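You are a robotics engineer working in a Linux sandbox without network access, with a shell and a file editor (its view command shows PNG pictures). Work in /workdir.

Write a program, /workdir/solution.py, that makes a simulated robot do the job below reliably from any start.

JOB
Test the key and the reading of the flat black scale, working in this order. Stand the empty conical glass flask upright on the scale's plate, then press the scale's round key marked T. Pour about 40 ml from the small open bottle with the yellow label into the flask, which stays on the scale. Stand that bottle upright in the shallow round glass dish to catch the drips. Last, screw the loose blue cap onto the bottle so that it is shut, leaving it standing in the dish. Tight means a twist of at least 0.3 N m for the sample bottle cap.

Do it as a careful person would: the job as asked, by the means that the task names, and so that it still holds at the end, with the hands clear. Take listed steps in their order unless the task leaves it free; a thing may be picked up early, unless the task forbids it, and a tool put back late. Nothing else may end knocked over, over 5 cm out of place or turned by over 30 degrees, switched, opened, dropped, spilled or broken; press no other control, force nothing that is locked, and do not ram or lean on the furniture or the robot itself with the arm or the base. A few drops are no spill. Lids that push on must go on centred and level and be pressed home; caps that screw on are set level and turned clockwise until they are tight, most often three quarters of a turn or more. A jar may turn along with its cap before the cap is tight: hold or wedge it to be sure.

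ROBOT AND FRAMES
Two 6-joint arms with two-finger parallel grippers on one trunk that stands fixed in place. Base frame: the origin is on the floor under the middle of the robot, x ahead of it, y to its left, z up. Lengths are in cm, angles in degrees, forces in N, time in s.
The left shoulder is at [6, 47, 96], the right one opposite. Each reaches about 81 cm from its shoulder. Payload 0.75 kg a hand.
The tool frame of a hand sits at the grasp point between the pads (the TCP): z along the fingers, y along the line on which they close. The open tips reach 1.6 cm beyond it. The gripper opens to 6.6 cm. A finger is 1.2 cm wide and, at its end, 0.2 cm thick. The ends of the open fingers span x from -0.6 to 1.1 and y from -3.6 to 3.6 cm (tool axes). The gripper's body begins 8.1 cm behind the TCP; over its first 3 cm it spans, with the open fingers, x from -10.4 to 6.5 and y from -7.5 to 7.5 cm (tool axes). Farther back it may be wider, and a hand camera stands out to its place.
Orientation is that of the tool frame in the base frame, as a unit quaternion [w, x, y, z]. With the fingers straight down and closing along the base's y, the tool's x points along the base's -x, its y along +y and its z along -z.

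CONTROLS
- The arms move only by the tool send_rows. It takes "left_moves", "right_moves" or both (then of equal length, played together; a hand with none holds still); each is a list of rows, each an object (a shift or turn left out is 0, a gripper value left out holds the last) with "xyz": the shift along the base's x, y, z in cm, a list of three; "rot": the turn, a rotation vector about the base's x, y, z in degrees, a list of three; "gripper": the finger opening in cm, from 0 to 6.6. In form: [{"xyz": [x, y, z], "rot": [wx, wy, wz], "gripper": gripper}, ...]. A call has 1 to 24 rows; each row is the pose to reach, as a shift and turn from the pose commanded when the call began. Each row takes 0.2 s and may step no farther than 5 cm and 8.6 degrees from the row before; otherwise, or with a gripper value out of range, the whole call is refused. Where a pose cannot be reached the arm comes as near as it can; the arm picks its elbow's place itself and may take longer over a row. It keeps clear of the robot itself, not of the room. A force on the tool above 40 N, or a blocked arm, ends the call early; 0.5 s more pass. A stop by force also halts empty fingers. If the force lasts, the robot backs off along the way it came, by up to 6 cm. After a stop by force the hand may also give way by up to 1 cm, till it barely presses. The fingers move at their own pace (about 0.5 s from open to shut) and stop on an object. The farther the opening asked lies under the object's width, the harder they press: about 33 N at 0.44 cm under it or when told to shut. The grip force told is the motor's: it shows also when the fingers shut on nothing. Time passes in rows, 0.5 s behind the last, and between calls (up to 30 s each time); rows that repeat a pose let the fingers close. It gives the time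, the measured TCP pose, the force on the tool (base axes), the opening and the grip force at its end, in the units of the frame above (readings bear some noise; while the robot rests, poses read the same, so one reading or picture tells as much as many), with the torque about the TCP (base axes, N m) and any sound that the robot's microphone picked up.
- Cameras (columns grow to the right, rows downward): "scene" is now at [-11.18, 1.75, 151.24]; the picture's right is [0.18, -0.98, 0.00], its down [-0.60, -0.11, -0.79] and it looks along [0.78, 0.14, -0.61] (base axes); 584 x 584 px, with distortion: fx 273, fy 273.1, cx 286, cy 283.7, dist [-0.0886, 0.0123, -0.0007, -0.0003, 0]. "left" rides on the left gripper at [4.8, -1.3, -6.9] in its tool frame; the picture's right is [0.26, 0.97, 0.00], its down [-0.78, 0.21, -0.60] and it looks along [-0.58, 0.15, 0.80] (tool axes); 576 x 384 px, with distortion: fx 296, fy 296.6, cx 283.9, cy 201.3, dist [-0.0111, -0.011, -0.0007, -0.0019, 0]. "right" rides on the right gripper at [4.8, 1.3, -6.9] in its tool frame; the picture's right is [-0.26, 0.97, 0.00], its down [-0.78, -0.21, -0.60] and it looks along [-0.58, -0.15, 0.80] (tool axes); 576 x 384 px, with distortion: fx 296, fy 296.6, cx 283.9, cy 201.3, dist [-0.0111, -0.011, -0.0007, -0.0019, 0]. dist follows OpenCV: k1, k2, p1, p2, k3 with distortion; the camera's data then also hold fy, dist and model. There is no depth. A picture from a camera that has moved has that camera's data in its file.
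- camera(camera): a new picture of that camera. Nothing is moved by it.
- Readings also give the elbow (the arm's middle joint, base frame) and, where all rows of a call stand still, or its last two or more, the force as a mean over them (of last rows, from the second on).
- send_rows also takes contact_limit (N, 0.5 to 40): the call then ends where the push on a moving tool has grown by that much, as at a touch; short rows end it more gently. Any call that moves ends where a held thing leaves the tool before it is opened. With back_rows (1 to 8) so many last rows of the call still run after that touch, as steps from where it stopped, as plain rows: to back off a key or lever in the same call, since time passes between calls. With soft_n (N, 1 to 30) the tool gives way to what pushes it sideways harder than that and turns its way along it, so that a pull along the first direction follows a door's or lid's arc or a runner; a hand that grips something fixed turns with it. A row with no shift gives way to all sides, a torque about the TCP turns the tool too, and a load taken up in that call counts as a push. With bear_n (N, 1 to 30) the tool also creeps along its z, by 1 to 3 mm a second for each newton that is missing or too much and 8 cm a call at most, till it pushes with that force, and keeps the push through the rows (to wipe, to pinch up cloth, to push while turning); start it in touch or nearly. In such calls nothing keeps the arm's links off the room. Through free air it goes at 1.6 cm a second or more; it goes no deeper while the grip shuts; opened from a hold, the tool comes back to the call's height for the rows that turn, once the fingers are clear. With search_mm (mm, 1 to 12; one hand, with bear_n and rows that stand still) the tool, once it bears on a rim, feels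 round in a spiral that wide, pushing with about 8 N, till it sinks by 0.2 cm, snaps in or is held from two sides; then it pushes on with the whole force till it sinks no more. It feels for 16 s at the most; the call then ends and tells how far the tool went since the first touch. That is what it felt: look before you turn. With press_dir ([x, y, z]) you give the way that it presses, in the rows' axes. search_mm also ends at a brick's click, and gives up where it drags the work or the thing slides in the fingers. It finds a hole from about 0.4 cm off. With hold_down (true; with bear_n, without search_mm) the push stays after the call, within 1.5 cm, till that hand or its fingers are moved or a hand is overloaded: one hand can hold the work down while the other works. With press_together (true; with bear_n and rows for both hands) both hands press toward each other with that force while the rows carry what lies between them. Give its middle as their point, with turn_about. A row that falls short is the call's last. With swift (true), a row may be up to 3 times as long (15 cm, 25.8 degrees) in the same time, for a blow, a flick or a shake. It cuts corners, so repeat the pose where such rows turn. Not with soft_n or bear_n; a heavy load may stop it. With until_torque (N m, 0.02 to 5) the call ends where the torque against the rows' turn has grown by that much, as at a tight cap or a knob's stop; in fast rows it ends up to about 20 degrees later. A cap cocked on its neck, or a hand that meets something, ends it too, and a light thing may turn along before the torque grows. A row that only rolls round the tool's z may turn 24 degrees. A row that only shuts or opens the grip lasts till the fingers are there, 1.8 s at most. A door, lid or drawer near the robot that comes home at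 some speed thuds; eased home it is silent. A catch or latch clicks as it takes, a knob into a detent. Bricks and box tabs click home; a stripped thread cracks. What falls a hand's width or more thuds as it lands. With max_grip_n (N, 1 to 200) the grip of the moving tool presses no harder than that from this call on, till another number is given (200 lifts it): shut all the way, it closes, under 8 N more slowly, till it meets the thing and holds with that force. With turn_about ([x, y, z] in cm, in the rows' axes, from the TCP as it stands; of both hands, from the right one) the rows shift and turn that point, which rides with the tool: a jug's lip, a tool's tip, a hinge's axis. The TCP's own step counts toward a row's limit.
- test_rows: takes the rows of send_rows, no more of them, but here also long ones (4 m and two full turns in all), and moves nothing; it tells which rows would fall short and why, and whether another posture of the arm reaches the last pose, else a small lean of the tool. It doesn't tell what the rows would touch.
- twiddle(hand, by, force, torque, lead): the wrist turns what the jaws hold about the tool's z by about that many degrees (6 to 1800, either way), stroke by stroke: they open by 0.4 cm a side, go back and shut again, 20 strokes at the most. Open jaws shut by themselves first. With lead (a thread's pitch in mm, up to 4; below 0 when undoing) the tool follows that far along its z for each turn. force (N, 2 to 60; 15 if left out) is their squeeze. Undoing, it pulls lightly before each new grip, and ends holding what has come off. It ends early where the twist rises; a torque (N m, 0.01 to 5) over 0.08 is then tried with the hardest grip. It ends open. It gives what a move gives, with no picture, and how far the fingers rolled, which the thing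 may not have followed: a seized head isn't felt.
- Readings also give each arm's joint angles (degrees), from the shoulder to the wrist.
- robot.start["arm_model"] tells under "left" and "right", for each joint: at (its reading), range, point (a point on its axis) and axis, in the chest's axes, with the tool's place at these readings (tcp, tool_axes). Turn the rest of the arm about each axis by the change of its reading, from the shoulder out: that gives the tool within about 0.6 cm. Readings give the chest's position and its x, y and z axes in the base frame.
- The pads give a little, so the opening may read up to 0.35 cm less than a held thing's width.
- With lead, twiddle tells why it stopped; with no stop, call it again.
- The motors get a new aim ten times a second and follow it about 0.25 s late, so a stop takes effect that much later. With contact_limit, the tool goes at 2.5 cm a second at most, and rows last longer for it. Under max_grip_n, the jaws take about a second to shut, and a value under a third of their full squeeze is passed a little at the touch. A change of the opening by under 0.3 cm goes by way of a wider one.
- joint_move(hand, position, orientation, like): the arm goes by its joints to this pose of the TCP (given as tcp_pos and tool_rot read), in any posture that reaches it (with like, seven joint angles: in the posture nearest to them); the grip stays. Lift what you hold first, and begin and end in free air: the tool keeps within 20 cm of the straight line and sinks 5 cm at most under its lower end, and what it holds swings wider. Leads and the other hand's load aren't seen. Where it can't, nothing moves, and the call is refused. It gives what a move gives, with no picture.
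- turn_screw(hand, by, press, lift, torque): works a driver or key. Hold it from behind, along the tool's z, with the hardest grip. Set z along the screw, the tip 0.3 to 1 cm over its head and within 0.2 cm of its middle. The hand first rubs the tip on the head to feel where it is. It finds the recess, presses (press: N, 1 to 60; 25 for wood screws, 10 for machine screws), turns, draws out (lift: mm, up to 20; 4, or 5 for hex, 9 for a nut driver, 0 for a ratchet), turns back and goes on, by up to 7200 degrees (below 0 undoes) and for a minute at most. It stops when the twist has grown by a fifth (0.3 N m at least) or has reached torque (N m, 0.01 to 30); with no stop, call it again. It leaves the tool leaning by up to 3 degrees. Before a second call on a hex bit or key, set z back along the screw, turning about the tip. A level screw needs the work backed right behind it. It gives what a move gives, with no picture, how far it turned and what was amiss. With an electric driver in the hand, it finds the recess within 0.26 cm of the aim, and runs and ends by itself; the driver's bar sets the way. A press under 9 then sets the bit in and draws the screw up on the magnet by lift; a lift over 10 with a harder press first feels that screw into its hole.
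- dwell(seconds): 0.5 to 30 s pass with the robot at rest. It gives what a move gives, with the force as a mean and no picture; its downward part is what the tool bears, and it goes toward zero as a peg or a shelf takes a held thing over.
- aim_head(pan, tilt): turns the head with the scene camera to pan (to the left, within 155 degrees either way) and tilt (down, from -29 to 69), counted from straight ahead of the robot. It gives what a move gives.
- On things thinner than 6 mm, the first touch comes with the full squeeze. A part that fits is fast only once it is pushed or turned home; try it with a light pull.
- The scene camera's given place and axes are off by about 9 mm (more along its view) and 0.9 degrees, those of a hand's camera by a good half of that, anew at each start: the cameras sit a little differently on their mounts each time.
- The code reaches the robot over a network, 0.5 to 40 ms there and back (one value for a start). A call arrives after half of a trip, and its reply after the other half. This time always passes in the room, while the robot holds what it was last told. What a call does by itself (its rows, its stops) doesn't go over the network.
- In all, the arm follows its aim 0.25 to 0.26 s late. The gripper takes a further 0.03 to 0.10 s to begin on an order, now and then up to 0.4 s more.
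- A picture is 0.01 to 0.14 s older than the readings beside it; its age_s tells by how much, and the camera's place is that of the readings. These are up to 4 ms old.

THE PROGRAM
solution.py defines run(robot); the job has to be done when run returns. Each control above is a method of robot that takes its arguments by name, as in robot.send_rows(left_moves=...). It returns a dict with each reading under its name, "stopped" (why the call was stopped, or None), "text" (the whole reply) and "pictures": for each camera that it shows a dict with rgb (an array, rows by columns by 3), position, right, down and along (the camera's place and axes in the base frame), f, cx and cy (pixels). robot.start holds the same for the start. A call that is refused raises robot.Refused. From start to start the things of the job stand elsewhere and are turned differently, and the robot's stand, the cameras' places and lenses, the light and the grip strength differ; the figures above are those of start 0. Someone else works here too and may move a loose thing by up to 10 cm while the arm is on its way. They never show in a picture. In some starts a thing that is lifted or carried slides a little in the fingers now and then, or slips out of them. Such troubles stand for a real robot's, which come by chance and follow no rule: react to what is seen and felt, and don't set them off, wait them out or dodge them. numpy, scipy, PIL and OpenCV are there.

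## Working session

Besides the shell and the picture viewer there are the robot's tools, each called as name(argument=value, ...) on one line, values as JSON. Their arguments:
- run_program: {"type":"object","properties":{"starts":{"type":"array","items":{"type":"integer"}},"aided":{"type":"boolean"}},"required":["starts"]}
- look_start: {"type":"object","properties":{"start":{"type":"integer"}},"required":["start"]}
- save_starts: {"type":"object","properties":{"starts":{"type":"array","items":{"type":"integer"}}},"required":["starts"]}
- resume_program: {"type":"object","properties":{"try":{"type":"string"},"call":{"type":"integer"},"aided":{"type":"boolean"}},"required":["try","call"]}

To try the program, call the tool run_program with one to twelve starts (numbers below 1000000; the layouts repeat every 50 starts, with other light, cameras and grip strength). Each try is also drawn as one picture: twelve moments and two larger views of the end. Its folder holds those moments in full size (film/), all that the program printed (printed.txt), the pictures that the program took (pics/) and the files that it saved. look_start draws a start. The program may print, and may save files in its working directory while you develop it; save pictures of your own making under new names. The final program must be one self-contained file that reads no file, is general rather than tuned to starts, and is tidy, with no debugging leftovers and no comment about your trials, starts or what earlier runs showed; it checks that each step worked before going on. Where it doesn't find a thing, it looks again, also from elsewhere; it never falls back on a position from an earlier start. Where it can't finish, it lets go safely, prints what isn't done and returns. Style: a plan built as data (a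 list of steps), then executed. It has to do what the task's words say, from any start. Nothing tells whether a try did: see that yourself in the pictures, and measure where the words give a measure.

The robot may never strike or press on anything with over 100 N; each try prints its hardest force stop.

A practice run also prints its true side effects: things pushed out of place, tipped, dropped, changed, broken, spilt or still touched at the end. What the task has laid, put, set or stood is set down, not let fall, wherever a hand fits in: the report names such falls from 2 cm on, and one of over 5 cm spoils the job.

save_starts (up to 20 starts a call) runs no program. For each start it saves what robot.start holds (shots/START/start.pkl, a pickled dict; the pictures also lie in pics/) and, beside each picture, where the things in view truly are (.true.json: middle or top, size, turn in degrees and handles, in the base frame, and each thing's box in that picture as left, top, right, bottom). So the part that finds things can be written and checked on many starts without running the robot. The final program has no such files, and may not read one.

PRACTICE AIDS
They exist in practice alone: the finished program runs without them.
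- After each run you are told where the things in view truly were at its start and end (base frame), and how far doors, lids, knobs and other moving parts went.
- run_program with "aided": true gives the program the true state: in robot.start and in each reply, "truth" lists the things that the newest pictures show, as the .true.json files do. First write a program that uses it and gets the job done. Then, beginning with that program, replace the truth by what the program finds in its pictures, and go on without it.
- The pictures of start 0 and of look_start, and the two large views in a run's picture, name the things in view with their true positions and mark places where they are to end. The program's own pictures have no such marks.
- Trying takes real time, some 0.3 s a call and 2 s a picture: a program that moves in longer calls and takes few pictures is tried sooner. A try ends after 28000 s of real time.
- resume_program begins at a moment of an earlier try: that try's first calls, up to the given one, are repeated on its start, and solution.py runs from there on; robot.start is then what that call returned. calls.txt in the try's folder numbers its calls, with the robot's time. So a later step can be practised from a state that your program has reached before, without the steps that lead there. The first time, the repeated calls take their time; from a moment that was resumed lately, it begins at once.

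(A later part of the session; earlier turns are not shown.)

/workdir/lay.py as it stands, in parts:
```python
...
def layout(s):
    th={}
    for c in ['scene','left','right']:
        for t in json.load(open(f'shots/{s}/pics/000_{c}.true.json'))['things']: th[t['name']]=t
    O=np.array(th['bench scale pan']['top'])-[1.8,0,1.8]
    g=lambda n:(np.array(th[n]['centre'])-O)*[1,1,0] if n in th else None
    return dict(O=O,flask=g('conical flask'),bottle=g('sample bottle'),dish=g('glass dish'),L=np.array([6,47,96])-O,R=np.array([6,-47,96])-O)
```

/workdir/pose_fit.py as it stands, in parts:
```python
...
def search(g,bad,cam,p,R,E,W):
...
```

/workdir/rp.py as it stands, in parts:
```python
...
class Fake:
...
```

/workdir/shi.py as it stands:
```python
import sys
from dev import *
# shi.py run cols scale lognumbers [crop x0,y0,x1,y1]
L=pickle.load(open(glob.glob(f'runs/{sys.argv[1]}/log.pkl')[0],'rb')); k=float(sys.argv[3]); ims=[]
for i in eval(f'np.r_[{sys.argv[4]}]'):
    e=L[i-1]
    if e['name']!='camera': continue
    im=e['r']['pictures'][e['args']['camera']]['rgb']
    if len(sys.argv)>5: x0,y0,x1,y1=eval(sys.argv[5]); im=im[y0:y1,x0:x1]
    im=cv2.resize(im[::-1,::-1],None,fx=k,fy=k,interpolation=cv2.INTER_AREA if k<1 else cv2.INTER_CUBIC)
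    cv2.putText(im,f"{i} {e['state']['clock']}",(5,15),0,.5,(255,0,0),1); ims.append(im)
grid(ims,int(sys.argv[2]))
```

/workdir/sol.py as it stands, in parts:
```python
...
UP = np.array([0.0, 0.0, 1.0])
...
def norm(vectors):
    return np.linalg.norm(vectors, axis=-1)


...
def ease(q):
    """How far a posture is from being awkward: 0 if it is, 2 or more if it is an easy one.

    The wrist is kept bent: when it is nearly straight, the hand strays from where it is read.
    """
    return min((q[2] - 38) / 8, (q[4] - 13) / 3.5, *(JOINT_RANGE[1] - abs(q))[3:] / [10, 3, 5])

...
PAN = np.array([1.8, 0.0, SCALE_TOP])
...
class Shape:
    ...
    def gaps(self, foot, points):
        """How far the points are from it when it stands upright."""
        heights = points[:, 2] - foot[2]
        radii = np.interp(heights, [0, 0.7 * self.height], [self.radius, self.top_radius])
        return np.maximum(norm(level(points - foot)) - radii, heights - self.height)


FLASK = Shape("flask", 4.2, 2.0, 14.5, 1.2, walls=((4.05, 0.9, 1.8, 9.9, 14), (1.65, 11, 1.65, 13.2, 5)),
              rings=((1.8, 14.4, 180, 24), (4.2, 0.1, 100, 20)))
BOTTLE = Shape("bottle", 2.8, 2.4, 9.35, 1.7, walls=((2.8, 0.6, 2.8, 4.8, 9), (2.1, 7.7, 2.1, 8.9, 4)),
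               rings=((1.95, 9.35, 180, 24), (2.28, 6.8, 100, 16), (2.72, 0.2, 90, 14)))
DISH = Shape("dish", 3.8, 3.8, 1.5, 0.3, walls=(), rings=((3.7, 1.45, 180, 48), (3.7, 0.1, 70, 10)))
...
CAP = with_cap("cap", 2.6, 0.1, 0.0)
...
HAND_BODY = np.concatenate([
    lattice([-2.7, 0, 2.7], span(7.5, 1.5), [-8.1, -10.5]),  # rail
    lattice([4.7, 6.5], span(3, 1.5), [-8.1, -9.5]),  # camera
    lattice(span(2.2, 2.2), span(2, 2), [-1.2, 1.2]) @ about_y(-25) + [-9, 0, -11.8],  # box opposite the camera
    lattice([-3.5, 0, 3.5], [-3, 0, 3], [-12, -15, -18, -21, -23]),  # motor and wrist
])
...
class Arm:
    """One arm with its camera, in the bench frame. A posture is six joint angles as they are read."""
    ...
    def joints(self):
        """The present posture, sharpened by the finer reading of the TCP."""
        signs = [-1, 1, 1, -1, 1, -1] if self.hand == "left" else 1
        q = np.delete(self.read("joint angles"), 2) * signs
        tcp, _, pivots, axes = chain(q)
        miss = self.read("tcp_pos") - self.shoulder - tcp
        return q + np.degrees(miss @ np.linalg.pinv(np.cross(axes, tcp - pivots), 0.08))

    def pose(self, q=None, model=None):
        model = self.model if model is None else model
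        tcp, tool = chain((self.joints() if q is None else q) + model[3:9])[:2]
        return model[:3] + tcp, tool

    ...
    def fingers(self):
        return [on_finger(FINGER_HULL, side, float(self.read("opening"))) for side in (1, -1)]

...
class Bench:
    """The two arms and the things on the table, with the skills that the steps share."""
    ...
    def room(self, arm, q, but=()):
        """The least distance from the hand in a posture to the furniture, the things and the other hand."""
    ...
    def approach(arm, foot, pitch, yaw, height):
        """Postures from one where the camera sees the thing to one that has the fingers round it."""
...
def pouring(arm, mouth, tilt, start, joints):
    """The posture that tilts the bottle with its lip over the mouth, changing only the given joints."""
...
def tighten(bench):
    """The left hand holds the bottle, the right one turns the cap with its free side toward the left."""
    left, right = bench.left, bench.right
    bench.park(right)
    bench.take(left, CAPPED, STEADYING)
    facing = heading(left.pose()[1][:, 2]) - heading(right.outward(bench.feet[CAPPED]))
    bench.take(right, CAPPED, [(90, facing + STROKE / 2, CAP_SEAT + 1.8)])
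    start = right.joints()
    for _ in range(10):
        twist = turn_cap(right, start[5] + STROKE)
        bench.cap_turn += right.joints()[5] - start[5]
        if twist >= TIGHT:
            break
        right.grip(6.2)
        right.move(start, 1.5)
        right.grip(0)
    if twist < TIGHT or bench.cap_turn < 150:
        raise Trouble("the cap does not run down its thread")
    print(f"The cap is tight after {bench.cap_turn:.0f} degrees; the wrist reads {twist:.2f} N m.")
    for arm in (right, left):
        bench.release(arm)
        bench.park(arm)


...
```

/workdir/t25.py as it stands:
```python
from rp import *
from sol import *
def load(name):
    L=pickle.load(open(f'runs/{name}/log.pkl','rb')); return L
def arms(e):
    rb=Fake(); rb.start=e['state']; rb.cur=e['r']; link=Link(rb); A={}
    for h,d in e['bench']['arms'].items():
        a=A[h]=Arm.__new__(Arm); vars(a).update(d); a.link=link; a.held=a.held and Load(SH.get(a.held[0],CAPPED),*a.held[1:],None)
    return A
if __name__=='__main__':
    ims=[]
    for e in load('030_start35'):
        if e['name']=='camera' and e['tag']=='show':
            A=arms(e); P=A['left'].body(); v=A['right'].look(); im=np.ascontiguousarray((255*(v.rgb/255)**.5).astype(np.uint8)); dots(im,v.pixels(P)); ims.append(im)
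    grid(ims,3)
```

View /workdir/v/m.png

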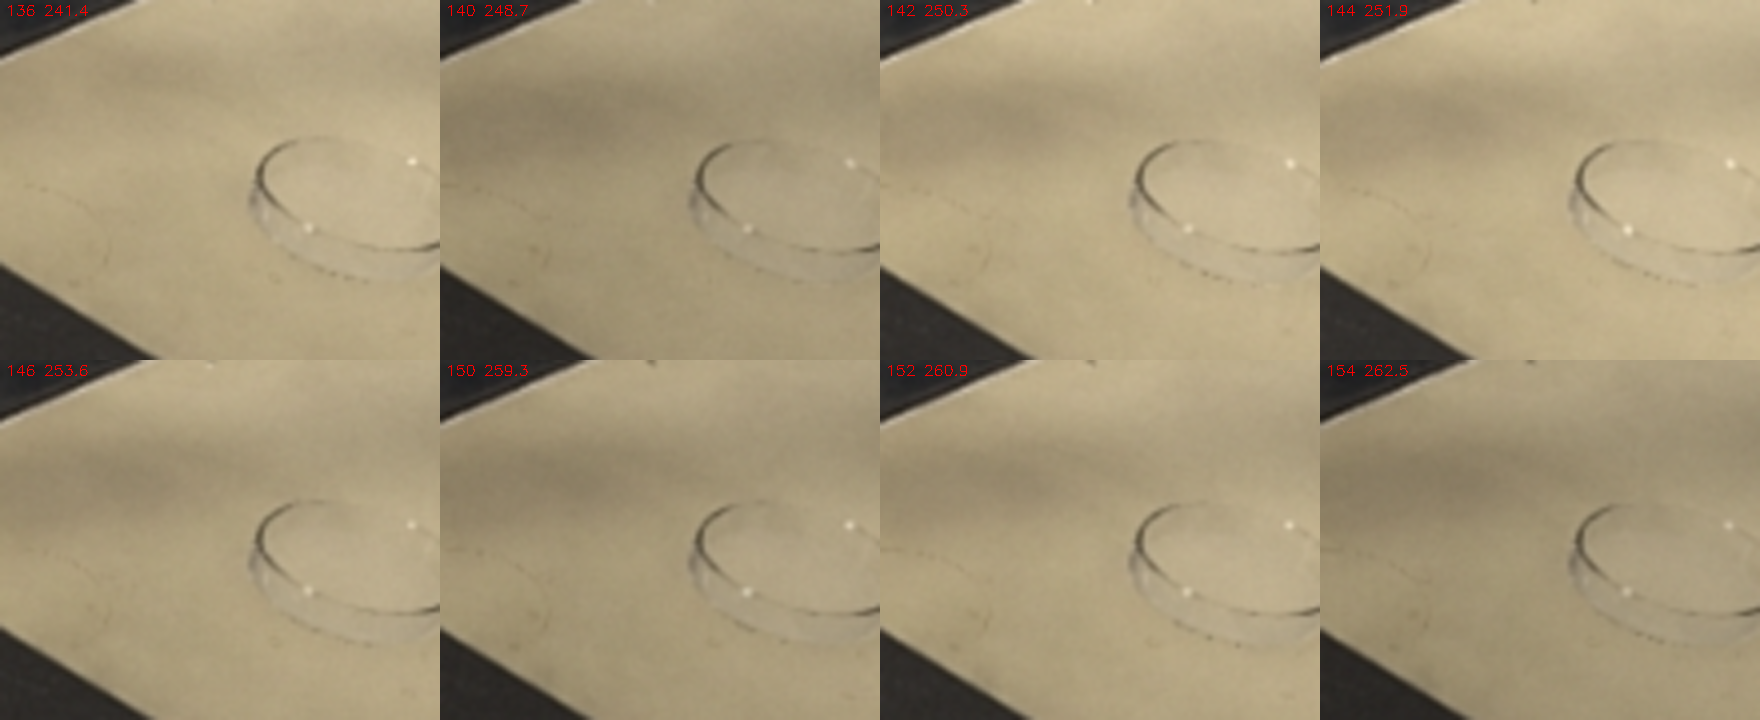

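```bash
cd /workdir; python3 shi.py 037_start80 4 3 136,140,142,144,146,150,152,154 245,85,400,240
```

```text
(no output)
```

View /workdir/v/m.png

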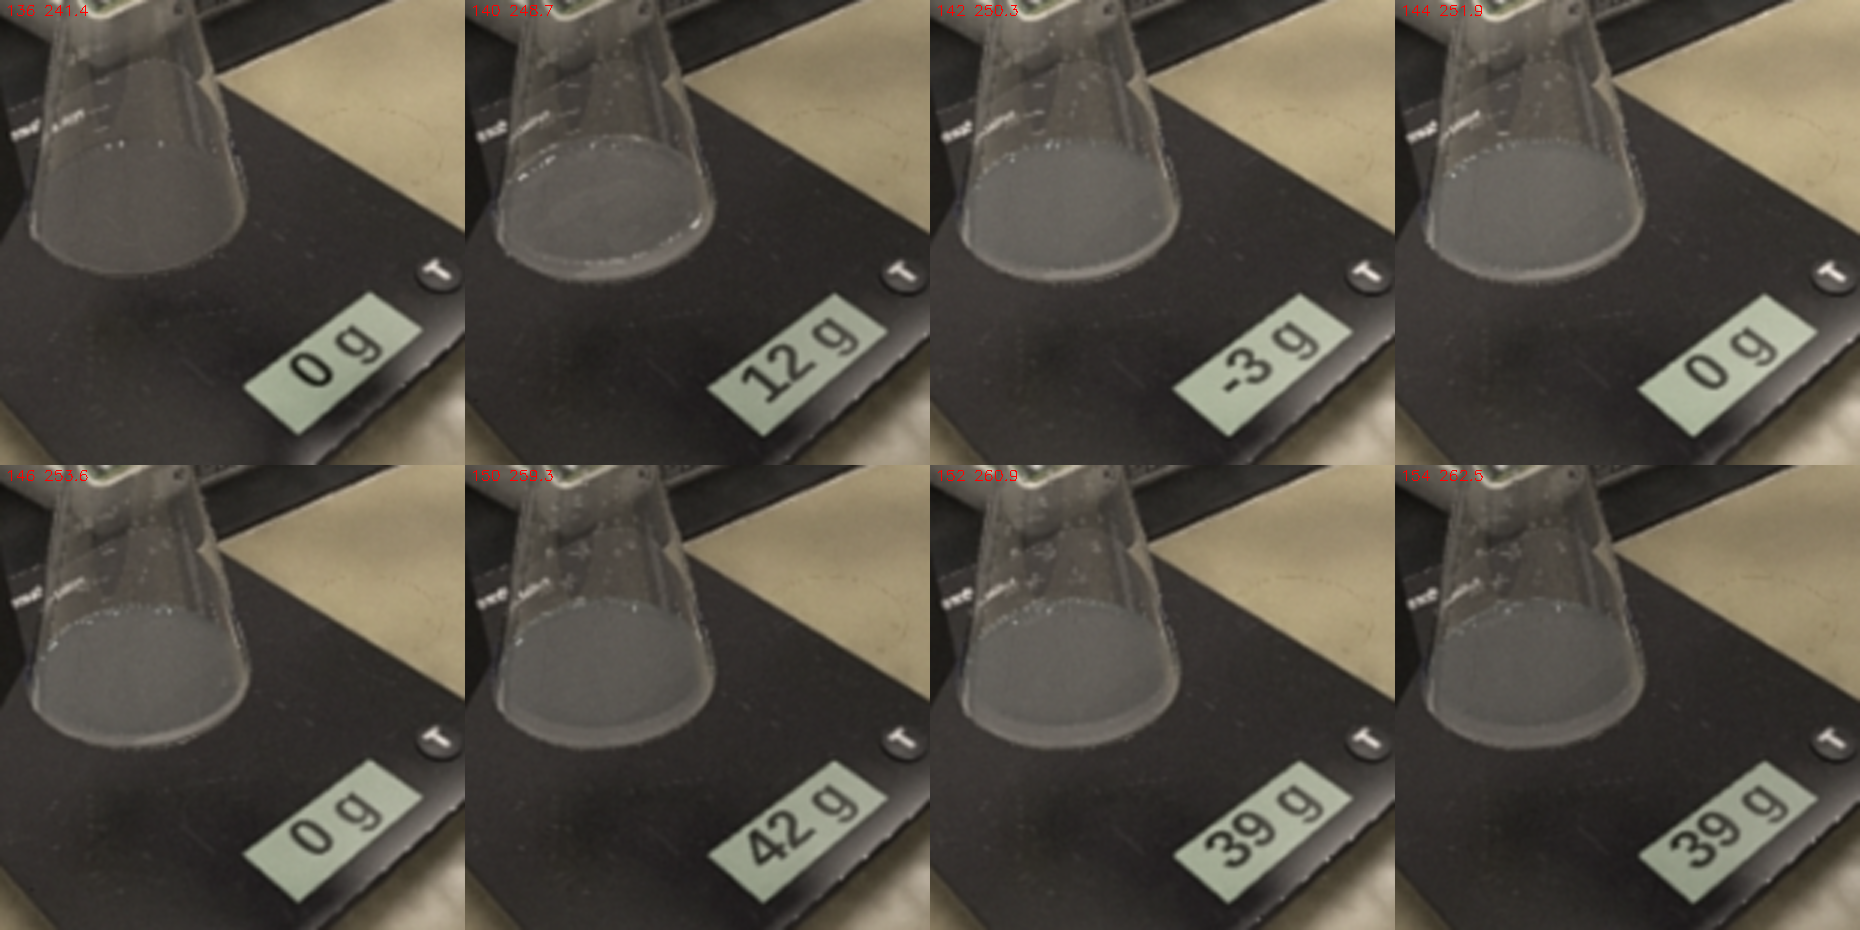

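```bash
cd /workdir; grep -n -A14 "^FINGER" src/*.py | cut -c1-190; cat > t41.py <<'E'
"""finger clearance to the flask before and after each dash"""
from t25 import *
def dense(a,q):
    tcp,tool=a.pose(q); P=[]
    for c in a.fingers(): P.append(np.linspace(c[:,None]+0*c[None],c[None]+0*c[:,None],25).reshape(-1,3))
    P=np.concatenate(P+[HAND_BODY]); return P,tcp+P@tool.T
for n in sum((runs(p) for p in sys.argv[1].split(',')),[]):
  L=load(n); o=[]
  for i,e in enumerate(L):
    if 'dash' in e['tag']:
        fl=e['bench']['feet']['flask']
        a=arms(L[i-1])['right']; qs=[a.joints(),pouring(a,fl+14.5*UP,86,a.joints(),[3,4,5]),arms(e)['right'].joints()]
        for q in qs:
            P,W=dense(a,q); g=FLASK.gaps(fl,W); o.append('%.1f'%g.min())
        o.append(str(P[g.argmin()].round(1)))
  print(n,'pitch %.0f'%a.held.pitch,*o)
E
python3 t41.py '037*'
```

```text
src/c_view.py:85:FINGER_LINES = np.array([
src/c_view.py-86-    [[-0.155, -0.03, 1.58], [-2.83, 0.69, -6.0]],
src/c_view.py-87-    [[0.805, 0.22, 1.58], [2.37, 3.36, -6.0]],
src/c_view.py-88-    [[-0.155, -0.03, 1.58], [0.805, -0.025, 1.58]],
src/c_view.py-89-])
src/c_view.py:90:FINGER_HULL = np.vstack([*FINGER_LINES, [[-2.8, 3.4, -6], [2.4, 0.7, -5], [3.3, 2.5, -5.2]]])
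src/c_view.py-91-
src/c_view.py-92-
src/c_view.py-93-def on_finger(points, side, opening):
src/c_view.py-94-    """Tool coordinates of points that are counted from a finger's inner face."""
src/c_view.py-95-    return (np.array(points) + [0, opening / 2, 0]) * [1, side, 1]
src/c_view.py-96-
src/c_view.py-97-
src/c_view.py-98-def finger_edges(opening):
src/c_view.py-99-    """The outline of both fingers in the tool frame, as the hand's own camera sees it."""
src/c_view.py-100-    edges = []
src/c_view.py-101-    for side in (1, -1):
src/c_view.py-102-        (a, b), (c, d), (e, f) = on_finger(FINGER_LINES, side, opening)
src/c_view.py-103-        edges += [edge(a + 0.03 * (b - a), a + 0.55 * (b - a), 20, [-1, 0, 0]),
src/c_view.py-104-                  edge(c + 0.03 * (d - c), c + 0.4 * (d - c), 20, [1, 0, 0]),
037_start12 pitch 30 0.7 1.9 0.7 [-1.7  4.7 -2.8] 0.8 1.9 0.8 [-1.7  4.7 -2.8]
037_start34 pitch 30 0.8 1.9 0.8 [-1.6  4.5 -2.5] 0.9 1.9 0.9 [-1.6  4.5 -2.5] 1.0 1.9 1.0 [-1.6  4.5 -2.5]
037_start51 pitch 30 0.7 1.9 0.7 [-1.6  4.6 -2.5] 0.9 1.9 0.9 [-1.6  4.6 -2.5]
037_start65 pitch 30 1.0 2.0 1.0 [-1.7  4.7 -2.8] 1.0 2.0 0.9 [-1.7  4.7 -2.8]
037_start66 pitch 30 1.0 2.1 0.9 [-1.6  4.5 -2.5] 1.1 2.1 1.2 [-1.7  4.7 -2.8]
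037_start68 pitch 30
037_start70 pitch 30 1.0 2.1 1.1 [-1.7  4.7 -2.8] 1.1 2.0 1.1 [-1.7  4.7 -2.8]
037_start76 pitch 30 1.2 2.1 1.2 [-1.6  4.5 -2.5] 1.1 2.1 1.2 [-1.6  4.5 -2.5]
037_start79 pitch 30 0.9 1.9 0.9 [-1.6  4.5 -2.5] 1.0 2.0 1.1 [-1.6  4.5 -2.5]
037_start80 pitch 40 -0.4 1.0 -0.4 [-1.9  5.  -3.5] -0.3 1.0 -0.2 [-1.9  5.  -3.5]
037_start86 pitch 30 1.0 1.9 1.0 [-1.7  4.7 -2.8] 1.0 2.0 1.0 [-1.6  4.5 -2.5]
037_start89 pitch 30 1.2 2.1 1.2 [-1.6  4.5 -2.5] 1.1 2.1 1.2 [-1.5  4.4 -2.2]
```

```bash
cd /workdir; python3 shi.py 037_start80 3 4 136,146,154 270,250,420,384
```

```text
(no output)
```

View /workdir/v/m.png

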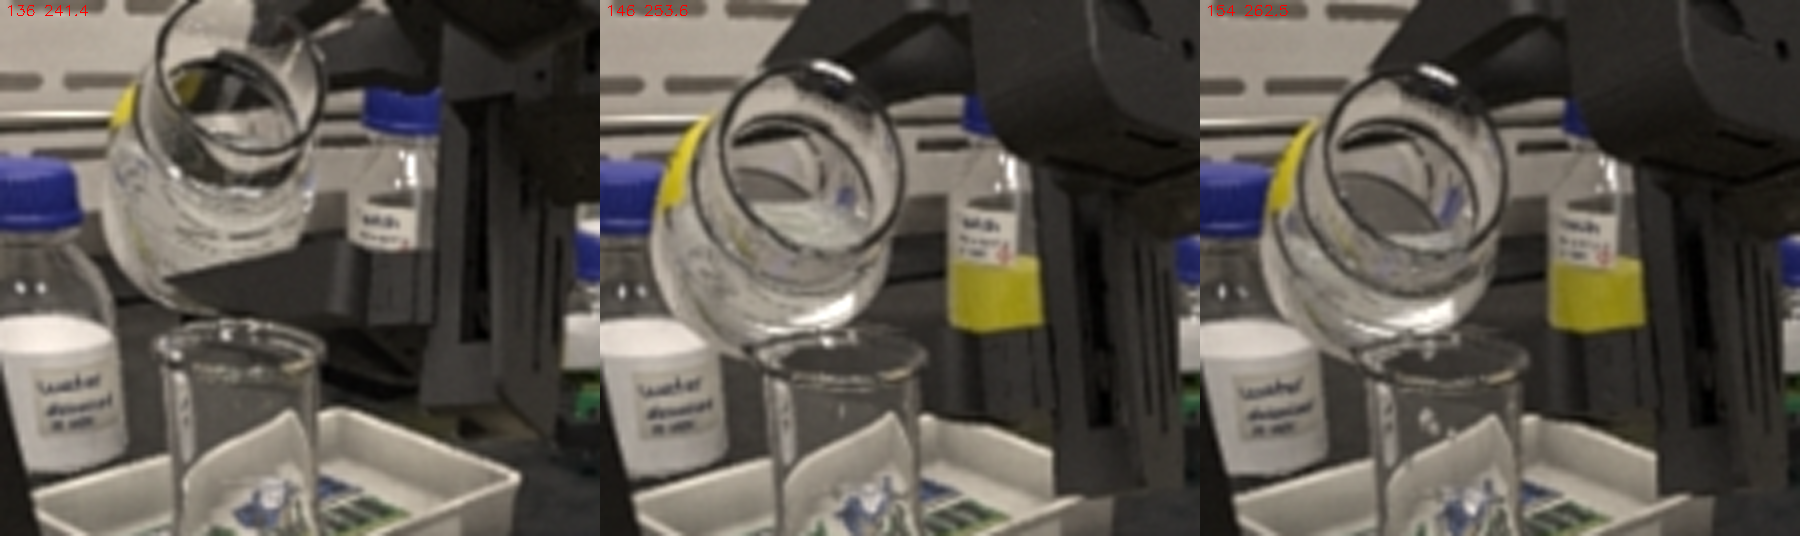

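```bash
cd /workdir; cat dry.py; cat lay.py | head -30
```

```text
"""kinematic dry run over the seen layouts: perfect arm, perfect sight"""
from rp import *
from lay import layout
import sol,traceback
from sol import *
start=pickle.load(open('shots/0/start.pkl','rb'))
_dash=sol.dash
def dry(s,seed=0,verbose=False):
    l=layout(s); rng=np.random.default_rng(seed*100+s); out=[]; S=dict(n=0,rows=0,minroom=(9,),q3=99,q5=99,low=(9,))
    rb=Fake(); rb.start=dict(start); rb.camera=lambda camera:dict(pictures=start['pictures']); rb.dwell=lambda seconds:{}
    b=Bench(rb); sol.note=lambda *a,**k: out.append(' '.join('%.1f'%x if isinstance(x,float) else str(x) for x in a)) if a[0] in os.environ.get('N','spot,TROUBLE').split(',') or a[0]=='room' and 0<a[3]<1.1 else None
    class A(Arm):
        q=None; op=6.6; floor=None
        def joints(s): return Arm.joints(s) if s.q is None else s.q.copy()
        def read(s,n): return s.op if n=='opening' else Arm.read(s,n)
        def grip(s,o):
            s.op=o
            if o==0:
                p=s.pose()[0]
                for sh,f in b.feet.items():
                    if sh is not DISH and norm(level(f-p))<2 and p[2]<f[2]+sh.height+.5: s.op=3.2 if sh is FLASK else 5.2
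            return s.op
        def torques(s): return np.array([0,0,0,0,0,-.6*(b.cap_turn>300)])
        def look(s): return None
        def look_at_load(s): return None
        def send(s,rows,**k): return dict(stopped=None)
        def glide(s,goal,speed=1,**k):
            Arm.glide(s,goal,speed); S['n']+=1; tag=[f.name for f in traceback.extract_stack() if f.filename.endswith('sol.py')]
            for q in np.linspace(s.joints(),goal,6):
                S['q3']=min(S['q3'],q[2]); S['q5']=min(S['q5'],q[4]); S['low']=min(S['low'],(round(s.body(q)[:len(HAND_BODY),2].min(),1),tag[0]))
                if 'go' in tag or 'turn_cap' in tag or tag[:2]==['tighten','release']: S['minroom']=min(S['minroom'],(round(b.room(s,q,() if 'go' in tag else (CAPPED,DISH)),1),*tag[:2],str(q.round())))
                if s.holds(BOTTLE) and 'tip' not in tag and tilt_of(s.load_pose(q)[1])>64.5 and tag[0]!="pour": out.append('TILT'+str(tag))
            s.q=np.array(goal,float); return dict(stopped=None,heard='click')
    for h in('left','right'):
        a=b.arms[h]=A(b.link,h,l['O'],0); a.model[3:9]+=rng.normal(0,[.7,.3,.3,2,2,2])*(seed>0)
        for height,pitch,yaw,roll in SCALE_VIEWS: a.move(a.viewpoint(np.array([-5,0,SCALE_TOP]),height,pitch,-a.side*yaw,-a.side*roll))
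        list(b.sweep(a))
    b.feet={FLASK:l['flask'],BOTTLE:l['bottle'],DISH:l['dish'],CAP:np.array([-16.5,-5,0])}
    if l['flask'] is None or l['bottle'] is None: return print(s,'n/a')
    sol.locate=lambda shape,views,places:(places[len(places)//2],.5)
    def fd(arm,floor): arm.move(arm.sunk(arm.joints(),arm.load_pose()[0][2]-floor)); return 0
    b.feel_down=fd; Load.follow=lambda s,v:(0,0); S['m']=0
    def rd(v):
        if b.right.holds(BOTTLE): S['m']=max(S['m'],int((tilt_of(b.right.load_pose()[1])-68)*3.1))
        return S['m']
    sol.read_display=lambda v:S['m']; sol.dash=lambda a,m,t:(_dash(a,m,t),S.update(m=int((t-74)*3.2)),[out.append('lip %s'%(lip_of(*a.load_pose(q))-m).round(1)) for q in np.linspace(a.joints(),pouring(a,m,t,a.joints(),[3,4,5]),3) if t>82 and 'lip' in os.environ.get('N','')]); sol.print=lambda *a:None
    try:
        for _,st in PLAN[5:]: st(b)
    except Exception as e: out.append('FAIL '+'/'.join(f.name for f in traceback.extract_tb(e.__traceback__)[1:])+' '+str(e))
    print(s,'n',S['n'],'q3 %.0f q5 %.0f'%(S['q3'],S['q5']),*S['minroom'],'low',*S['low'],'|',' | '.join(out).replace('np.float64',''),flush=True)
if __name__=='__main__':
    from multiprocessing import Pool
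    seed=int(sys.argv[2]) if len(sys.argv)>2 else 0
    with Pool(8) as p: p.starmap(dry,[(s,seed) for s in eval(f'np.r_[{sys.argv[1]}]')])
import json,numpy as np
def layout(s):
    th={}
    for c in ['scene','left','right']:
        for t in json.load(open(f'shots/{s}/pics/000_{c}.true.json'))['things']: th[t['name']]=t
    O=np.array(th['bench scale pan']['top'])-[1.8,0,1.8]
    g=lambda n:(np.array(th[n]['centre'])-O)*[1,1,0] if n in th else None
    return dict(O=O,flask=g('conical flask'),bottle=g('sample bottle'),dish=g('glass dish'),L=np.array([6,47,96])-O,R=np.array([6,-47,96])-O)
```

```bash
cd /workdir; cat > t42.py <<'E'
"""room of the bottle grasps over the seen layouts"""
from rp import *
from lay import layout
import sol
from sol import *
start=pickle.load(open('shots/0/start.pkl','rb'))
for s in range(40):
    l=layout(s); rb=Fake(); rb.start=dict(start); b=Bench(rb); a=b.arms['right']=Arm(b.link,'right',l['O'],0)
    b.feet={FLASK:PAN,BOTTLE:l['bottle'],DISH:l['dish'],CAP:np.array([-16.5,-5,0])}; o=[]
    for pitch,h in ((30,3),(35,2.6),(40,3)):
        best=[]
        for yaw in (-24,24,-40,40,0):
            try: qs=b.approach(a,l['bottle'],pitch,yaw,h); best.append((min(min(b.room(a,q,[BOTTLE]),ease(q)) for q in qs),min(b.room(a,q,[BOTTLE]) for q in qs),yaw))
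            except Trouble: pass
        o.append('%d: %.1f room %.1f yaw %d |'%(pitch,*max(best)))
        if pitch==30: first=max(x for x in best if x[2])[0]
    if first<1.8: print(s,l['bottle'][:2],l['dish'][:2],l['R'][:2],*o)
E
python3 t42.py
```

```text
6 [ -0.3 -20.9] [-12.7 -31.3] [-43. -57.] 30: 1.5 room 1.5 yaw 40 | 35: 1.7 room 1.7 yaw -40 | 40: 2.3 room 2.3 yaw -40 |
13 [  1.2 -16.9] [ -4.5 -26.2] [-43. -47.] 30: 1.6 room 1.6 yaw -40 | 35: 1.6 room 1.6 yaw -40 | 40: 2.3 room 2.3 yaw 40 |
16 [  1.7 -28.4] [ -7.4 -23.4] [-48. -42.] 30: 1.5 room 1.5 yaw 40 | 35: 1.6 room 1.6 yaw 40 | 40: 2.3 room 2.3 yaw -40 |
30 [  4.2 -13.2] [ -7.9 -22.2] [-38. -42.] 30: 1.1 room 1.1 yaw -40 | 35: 1.0 room 1.0 yaw -40 | 40: 2.3 room 2.3 yaw 40 |
35 [  6.  -24.6] [ -7.1 -25.9] [-43. -37.] 30: 0.8 room 0.8 yaw 40 | 35: 1.0 room 1.0 yaw 40 | 40: 2.3 room 2.3 yaw -40 |
```

```bash
cd /workdir; grep -H "  fit" runs/03[47]*/notes.txt | grep -v -E "\[ ?-?0\. +-?0\. +-?0\.\]" | sed 's/runs.//; s/.notes.txt//' | cut -c1-100; grep -h "  fit" runs/03[47]*/notes.txt | wc -l; sed -n '/STEP pour/,/STEP lay_cap/p' runs/037_start34/notes.txt | grep -E "held|fit|tip" | cut -c1-150
```

```text
034_start21:171 268s   fit bottle 0.61 [-0.   0.1  0. ]
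034_start21:205 319s   fit cap 1.05 [-0.05 -0.   -1.  ]
034_start21:209 326s   fit cap 1.02 [-0.05 -0.   -1.  ]
034_start3:205 317s   fit cap 1.07 [-0.1 -0.   1. ]
034_start3:209 324s   fit cap 1.04 [-0.1 -0.   1. ]
034_start34:205 315s   fit cap 1.06 [-0.05 -0.    0.  ]
034_start34:209 322s   fit cap 1.07 [-0.05 -0.    0.  ]
034_start35:175 270s   fit bottle 0.71 [-0.25 -0.    0.  ]
034_start35:205 312s   fit cap 1.07 [-0.1 -0.   1. ]
034_start35:209 318s   fit cap 1.02 [-0.55  0.1   1.  ]
034_start38:213 321s   fit cap 1.08 [-0.1 -0.   1. ]
034_start38:217 328s   fit cap 1.00 [-0.15 -0.    1.  ]
037_start12:147 253s   fit bottle 0.60 [ 0.05 -0.    0.  ]
037_start12:153 269s   fit bottle 0.73 [-0.   0.1  0. ]
037_start12:182 311s   fit cap 1.04 [-0.05 -0.    0.  ]
037_start12:186 318s   fit cap 1.05 [-0.05 -0.    0.  ]
037_start34:118 204s   fit bottle 0.68 [-0.25 -0.   -3.  ]
037_start34:125 217s   fit bottle 0.54 [-0.25 -0.    0.  ]
037_start34:128 221s   fit bottle 0.52 [-0.25 -0.   -1.  ]
037_start34:136 230s   fit bottle 0.50 [-0.25 -0.    0.  ]
037_start34:138 232s   fit bottle 0.51 [-0.25 -0.    0.  ]
037_start34:146 242s   fit bottle 0.51 [-0.25 -0.    0.  ]
037_start34:152 251s   fit bottle 0.53 [-0.25 -0.    0.  ]
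037_start34:158 266s   fit bottle 0.56 [-0.75 -0.2   0.  ]
037_start34:198 324s   fit cap 1.04 [-0.1 -0.   0. ]
037_start51:183 311s   fit cap 1.07 [-0.05 -0.    1.  ]
037_start51:187 316s   fit cap 1.06 [-0.05 -0.    0.  ]
037_start65:190 318s   fit cap 1.05 [-0.05 -0.    1.  ]
037_start65:196 327s   fit cap 1.06 [-0.05 -0.    1.  ]
037_start66:157 275s   fit bottle 0.53 [-0.55 -0.    0.  ]
037_start66:186 318s   fit cap 1.06 [-0.1 -0.   1. ]
037_start66:190 324s   fit cap 1.06 [-0.1 -0.   1. ]
037_start70:193 319s   fit cap 1.06 [ 0.05 -0.   -3.  ]
037_start70:199 330s   fit cap 1.11 [ 0.05 -0.   -3.  ]
037_start76:198 318s   fit cap 1.07 [-0.05 -0.    0.  ]
037_start76:204 327s   fit cap 1.05 [-0.05 -0.    0.  ]
037_start79:185 306s   fit cap 1.09 [-0. -0. -4.]
037_start79:193 320s   fit cap 1.08 [-0.2 -0.1 -2. ]
037_start80:193 326s   fit cap 1.06 [-0.1 -0.   1. ]
037_start80:197 332s   fit cap 1.08 [-0.1 -0.   1. ]
037_start89:192 312s   fit cap 1.05 [-0.05 -0.   -1.  ]
037_start89:200 327s   fit cap 1.04 [-0.05 -0.   -1.  ]
200
116 200s   held bottle err [-0.08  0.16  0.  ] tilt 0.36 1 op 5.42 rel [-0.5 15.5  7.4]
116 200s   fit bottle 0.79 [-0. -0.  0.]
118 204s   held bottle err [0.11 0.13 0.32] tilt 0.20 3 op 5.42 rel [-0.6 15.6 18. ]
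118 204s   fit bottle 0.68 [-0.25 -0.   -3.  ]
125 217s   held bottle err [-0.04  0.22 -0.07] tilt 54.93 55 op 5.42 rel [15.3 24.7 18.7]
125 217s   fit bottle 0.54 [-0.25 -0.    0.  ]
128 221s   held bottle err [-0.09  0.29 -0.02] tilt 63.96 64 op 5.42 rel [12.  27.2 17.3]
128 221s   fit bottle 0.52 [-0.25 -0.   -1.  ]
128 221s tip 80.25 [ 46.73  24.32  79.07 -75.1   25.18  17.2 ] tilt 63.9 true 64 along -0.36 side 0.25 up 2.15
136 230s   held bottle err [-0.03  0.23 -0.05] tilt 64.32 64 op 5.39 rel [12.2 27.7 17.1]
136 230s   fit bottle 0.50 [-0.25 -0.    0.  ]
138 232s   held bottle err [-0.08  0.26 -0.12] tilt 64.53 64 op 5.39 rel [12.2 27.3 17.3]
138 232s   fit bottle 0.51 [-0.25 -0.    0.  ]
138 232s tip 86.50 [ 45.78  24.24  78.85 -71.81  22.48  12.1 ] tilt 64.5 true 64 along -0.43 side 0.11 up 2.09
146 242s   held bottle err [-0.04  0.24 -0.13] tilt 63.87 63 op 5.39 rel [12.3 27.5 17.1]
146 242s   fit bottle 0.51 [-0.25 -0.    0.  ]
146 242s tip 87.75 [ 44.54  24.14  79.03 -68.01  18.36   7.6 ] tilt 63.9 true 63 along -0.38 side 0.17 up 1.95
152 251s   held bottle err [-0.    0.31 -0.09] tilt 54.61 55 op 5.39 rel [15.2 24.8 18.5]
152 251s   fit bottle 0.53 [-0.25 -0.    0.  ]
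154 255s   held bottle err [ 0.01  0.16 -0.17] tilt 29.63 26 op 5.39 rel [-7.2  6.4 10.6]
158 266s   held bottle err [-0.1   0.22  0.4 ] tilt 0.42 6 op 5.39 rel [ 0.2 -0.1  6.9]
158 266s   fit bottle 0.56 [-0.75 -0.2   0.  ]
```

```bash
cd /workdir; cat ed.py; grep -h "loc lay_cap/locate_near" runs/03[47]*/notes.txt | sed 's/.*\] \([0-9.]*\) err/\1 err/' | sort | tr '\n' ';'; echo; grep -h "tight after" runs/03[47]*/printed.txt | sed 's/The cap is tight after//; s/degrees; the wrist reads//' | tr '\n' ';'; echo; grep -h HEARD runs/03[47]*/notes.txt | cut -d' ' -f4- | sort | uniq -c; cat > t43.py <<'E'
import glob,re,sys,numpy as np,collections
np.set_printoptions(precision=2,suppress=True)
D=collections.defaultdict(list)
for p in sys.argv[1].split(','):
  for f in sorted(glob.glob(f'runs/{p}/notes.txt')):
    if '037_start68' in f: continue
    for l in open(f):
        m=re.search(r'loc (\S+ [a-z ]+) \[.*?\] ([\d.]+)(?: err \[(.*)\])?',l)
        if m: D[m[1]].append((float(m[2]),np.linalg.norm(np.array(m[3].split(),float)[:2]) if m[3] else 0))
for k,v in D.items():
    v=np.array(v); print(k.replace('/locate_near',''),len(v),'score',np.sort(v[:,0])[:3],'med %.2f'%np.median(v[:,0]),'err',np.sort(v[:,1])[-3:],'med %.2f'%np.median(v[:,1]))
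E
python3 t43.py '034*,037*'
```

```text
def sub(p,*pairs):
    s=open(p).read()
    for a,b in pairs:
        if isinstance(a,tuple):
            i=s.index(a[0]); j=s.index(a[1],i); s=s[:i]+b+s[j:]
        else:
            assert s.count(a)==1,(p,a,s.count(a)); s=s.replace(a,b)
    open(p,'w').write(s)
0.30 err [-0.1   0.   -0.02];0.34 err [ 0.27  0.08 -0.02];0.41 err [ 0.11  0.18 -0.02];0.42 err [ 0.14  0.11 -0.02];0.44 err [-0.02  0.08 -0.02];0.45 err [-0.13 -0.01 -0.02];0.46 err [ 0.01  0.04 -0.02];0.46 err [-0.02  0.03 -0.02];0.46 err [-0.16 -0.01 -0.02];0.47 err [ 0.05  0.14 -0.02];0.47 err [-0.11 -0.09 -0.02];0.48 err [ 0.05 -0.01 -0.02];0.48 err [ 0.08  0.02 -0.02];0.48 err [-0.02  0.02 -0.02];0.49 err [ 0.15  0.04 -0.02];0.49 err [-0.21  0.03 -0.02];0.51 err [ 0.03  0.04 -0.02];0.51 err [-0.02  0.03 -0.02];0.52 err [ 0.11  0.05 -0.02];0.53 err [ 0.05  0.04 -0.02];0.54 err [-0.01 -0.03 -0.02];
 355  0.60 N m.; 354  0.59 N m.; 368  0.56 N m.; 362  0.57 N m.; 364  0.58 N m.; 439  0.58 N m.; 362  0.62 N m.; 354  0.57 N m.; 356  0.58 N m.; 437  0.58 N m.; 370  0.58 N m.; 355  0.64 N m.; 371  0.58 N m.; 350  0.56 N m.; 353  0.55 N m.; 353  0.63 N m.; 353  0.58 N m.; 354  0.55 N m.; 353  0.58 N m.; 354  0.58 N m.; 358  0.59 N m.;
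      1 pour/play thud
     10 press_key click
     12 press_key/play click
survey/spot bottle 21 score [0.38 0.38 0.38] med 0.42 err [0.32 0.46 0.68] med 0.18
survey/spot dish 21 score [0.38 0.41 0.48] med 0.55 err [0.34 0.37 0.4 ] med 0.22
survey/spot cap 21 score [0.16 0.19 0.19] med 0.35 err [ 0.23  0.34 10.9 ] med 0.12
survey/spot flask 21 score [0.44 0.49 0.52] med 0.56 err [0.24 0.24 0.24] med 0.16
stand_flask/pick/take/find flask 26 score [0.4  0.55 0.56] med 0.60 err [0.27 0.27 0.32] med 0.17
stand_flask/pick/take/confirm flask 23 score [0.06 0.08 0.49] med 0.53 err [0.64 5.72 9.59] med 0.23
stand_flask/pick/take flask 21 score [0.57 0.57 0.58] med 0.60 err [0.26 0.27 0.3 ] med 0.17
stand_flask/find flask 21 score [0.51 0.54 0.54] med 0.56 err [0.41 0.48 0.54] med 0.23
pour/find flask 21 score [0.54 0.57 0.57] med 0.60 err [0.29 0.29 0.47] med 0.20
pour/pick/take/find bottle 21 score [0.46 0.48 0.48] med 0.53 err [0.27 0.3  0.48] med 0.13
pour/pick/take/confirm bottle 21 score [0.32 0.38 0.41] med 0.48 err [0.28 0.54 0.74] med 0.13
pour/pick/take bottle 21 score [0.41 0.46 0.46] med 0.53 err [0.23 0.45 0.54] med 0.10
pour/confirm flask 21 score [0.48 0.48 0.49] med 0.55 err [0.5  0.55 0.58] med 0.42
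stand_bottle/find dish 21 score [0.4  0.41 0.41] med 0.48 err [0.3  0.31 0.34] med 0.21
stand_bottle/check_in_dish/find bottle 21 score [0.51 0.52 0.53] med 0.56 err [0.26 0.3  0.42] med 0.17
stand_bottle/check_in_dish dish 21 score [0.38 0.38 0.39] med 0.43 err [0.33 0.45 0.55] med 0.16
lay_cap/pick/take/find cap 21 score [0.52 0.52 0.52] med 0.54 err [0.13 0.16 0.23] med 0.08
lay_cap/pick/take/confirm cap 21 score [0.38 0.47 0.48] med 0.51 err [0.16 0.17 0.2 ] med 0.09
lay_cap/pick/take cap 21 score [0.5  0.55 0.56] med 0.58 err [0.14 0.16 0.23] med 0.09
lay_cap/find bottle 21 score [0.43 0.55 0.55] med 0.58 err [0.24 0.24 0.31] med 0.15
lay_cap bottle 21 score [0.3  0.34 0.41] med 0.47 err [0.21 0.21 0.28] med 0.10
lay_cap/find capped bottle 21 score [0.5  0.52 0.53] med 0.56 err [0.19 0.24 0.28] med 0.07
bring_near/slide/take/find capped bottle 17 score [0.51 0.53 0.53] med 0.55 err [0.19 0.2  0.27] med 0.07
bring_near/slide/take/confirm capped bottle 17 score [0.43 0.44 0.44] med 0.46 err [0.36 0.37 0.5 ] med 0.22
bring_near/slide/take capped bottle 17 score [0.52 0.52 0.52] med 0.54 err [0.16 0.23 0.36] med 0.12
bring_near/slide/check_in_dish/find capped bottle 17 score [0.51 0.53 0.54] med 0.56 err [0.11 0.12 0.13] med 0.06
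bring_near/slide/check_in_dish dish 17 score [0.33 0.35 0.38] med 0.42 err [0.45 0.55 0.59] med 0.16
tighten/take/find capped bottle 45 score [0.5  0.51 0.52] med 0.56 err [0.61 0.63 0.64] med 0.12
tighten/take/confirm capped bottle 44 score [0.46 0.47 0.47] med 0.52 err [1.13 1.27 1.34] med 0.19
tighten/take capped bottle 44 score [0.53 0.54 0.54] med 0.59 err [0.8  0.81 0.89] med 0.16
put_back/check_in_dish/find capped bottle 21 score [0.41 0.47 0.47] med 0.51 err [0.43 0.44 0.46] med 0.29
put_back/check_in_dish dish 21 score [0.3  0.33 0.33] med 0.39 err [0.22 0.23 0.33] med 0.12
put_back/slide/take/find capped bottle 16 score [0.42 0.47 0.48] med 0.51 err [0.43 0.44 0.48] med 0.32
put_back/slide/take/confirm capped bottle 16 score [0.26 0.3  0.31] med 0.36 err [0.77 0.78 0.81] med 0.65
put_back/slide/take capped bottle 16 score [0.33 0.37 0.37] med 0.44 err [0.48 0.49 0.53] med 0.35
put_back/slide/check_in_dish/find capped bottle 16 score [0.39 0.43 0.44] med 0.51 err [0.48 0.54 0.63] med 0.27
put_back/slide/check_in_dish dish 16 score [0.33 0.36 0.37] med 0.40 err [0.24 0.25 0.36] med 0.18
look_over/confirm flask 21 score [0.49 0.51 0.51] med 0.57 err [0.57 0.6  0.61] med 0.38
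survey/find/guesses/spot cap 1 score [0.26] med 0.26 err [0.14] med 0.14
survey/find cap 1 score [0.53] med 0.53 err [0.16] med 0.16
```

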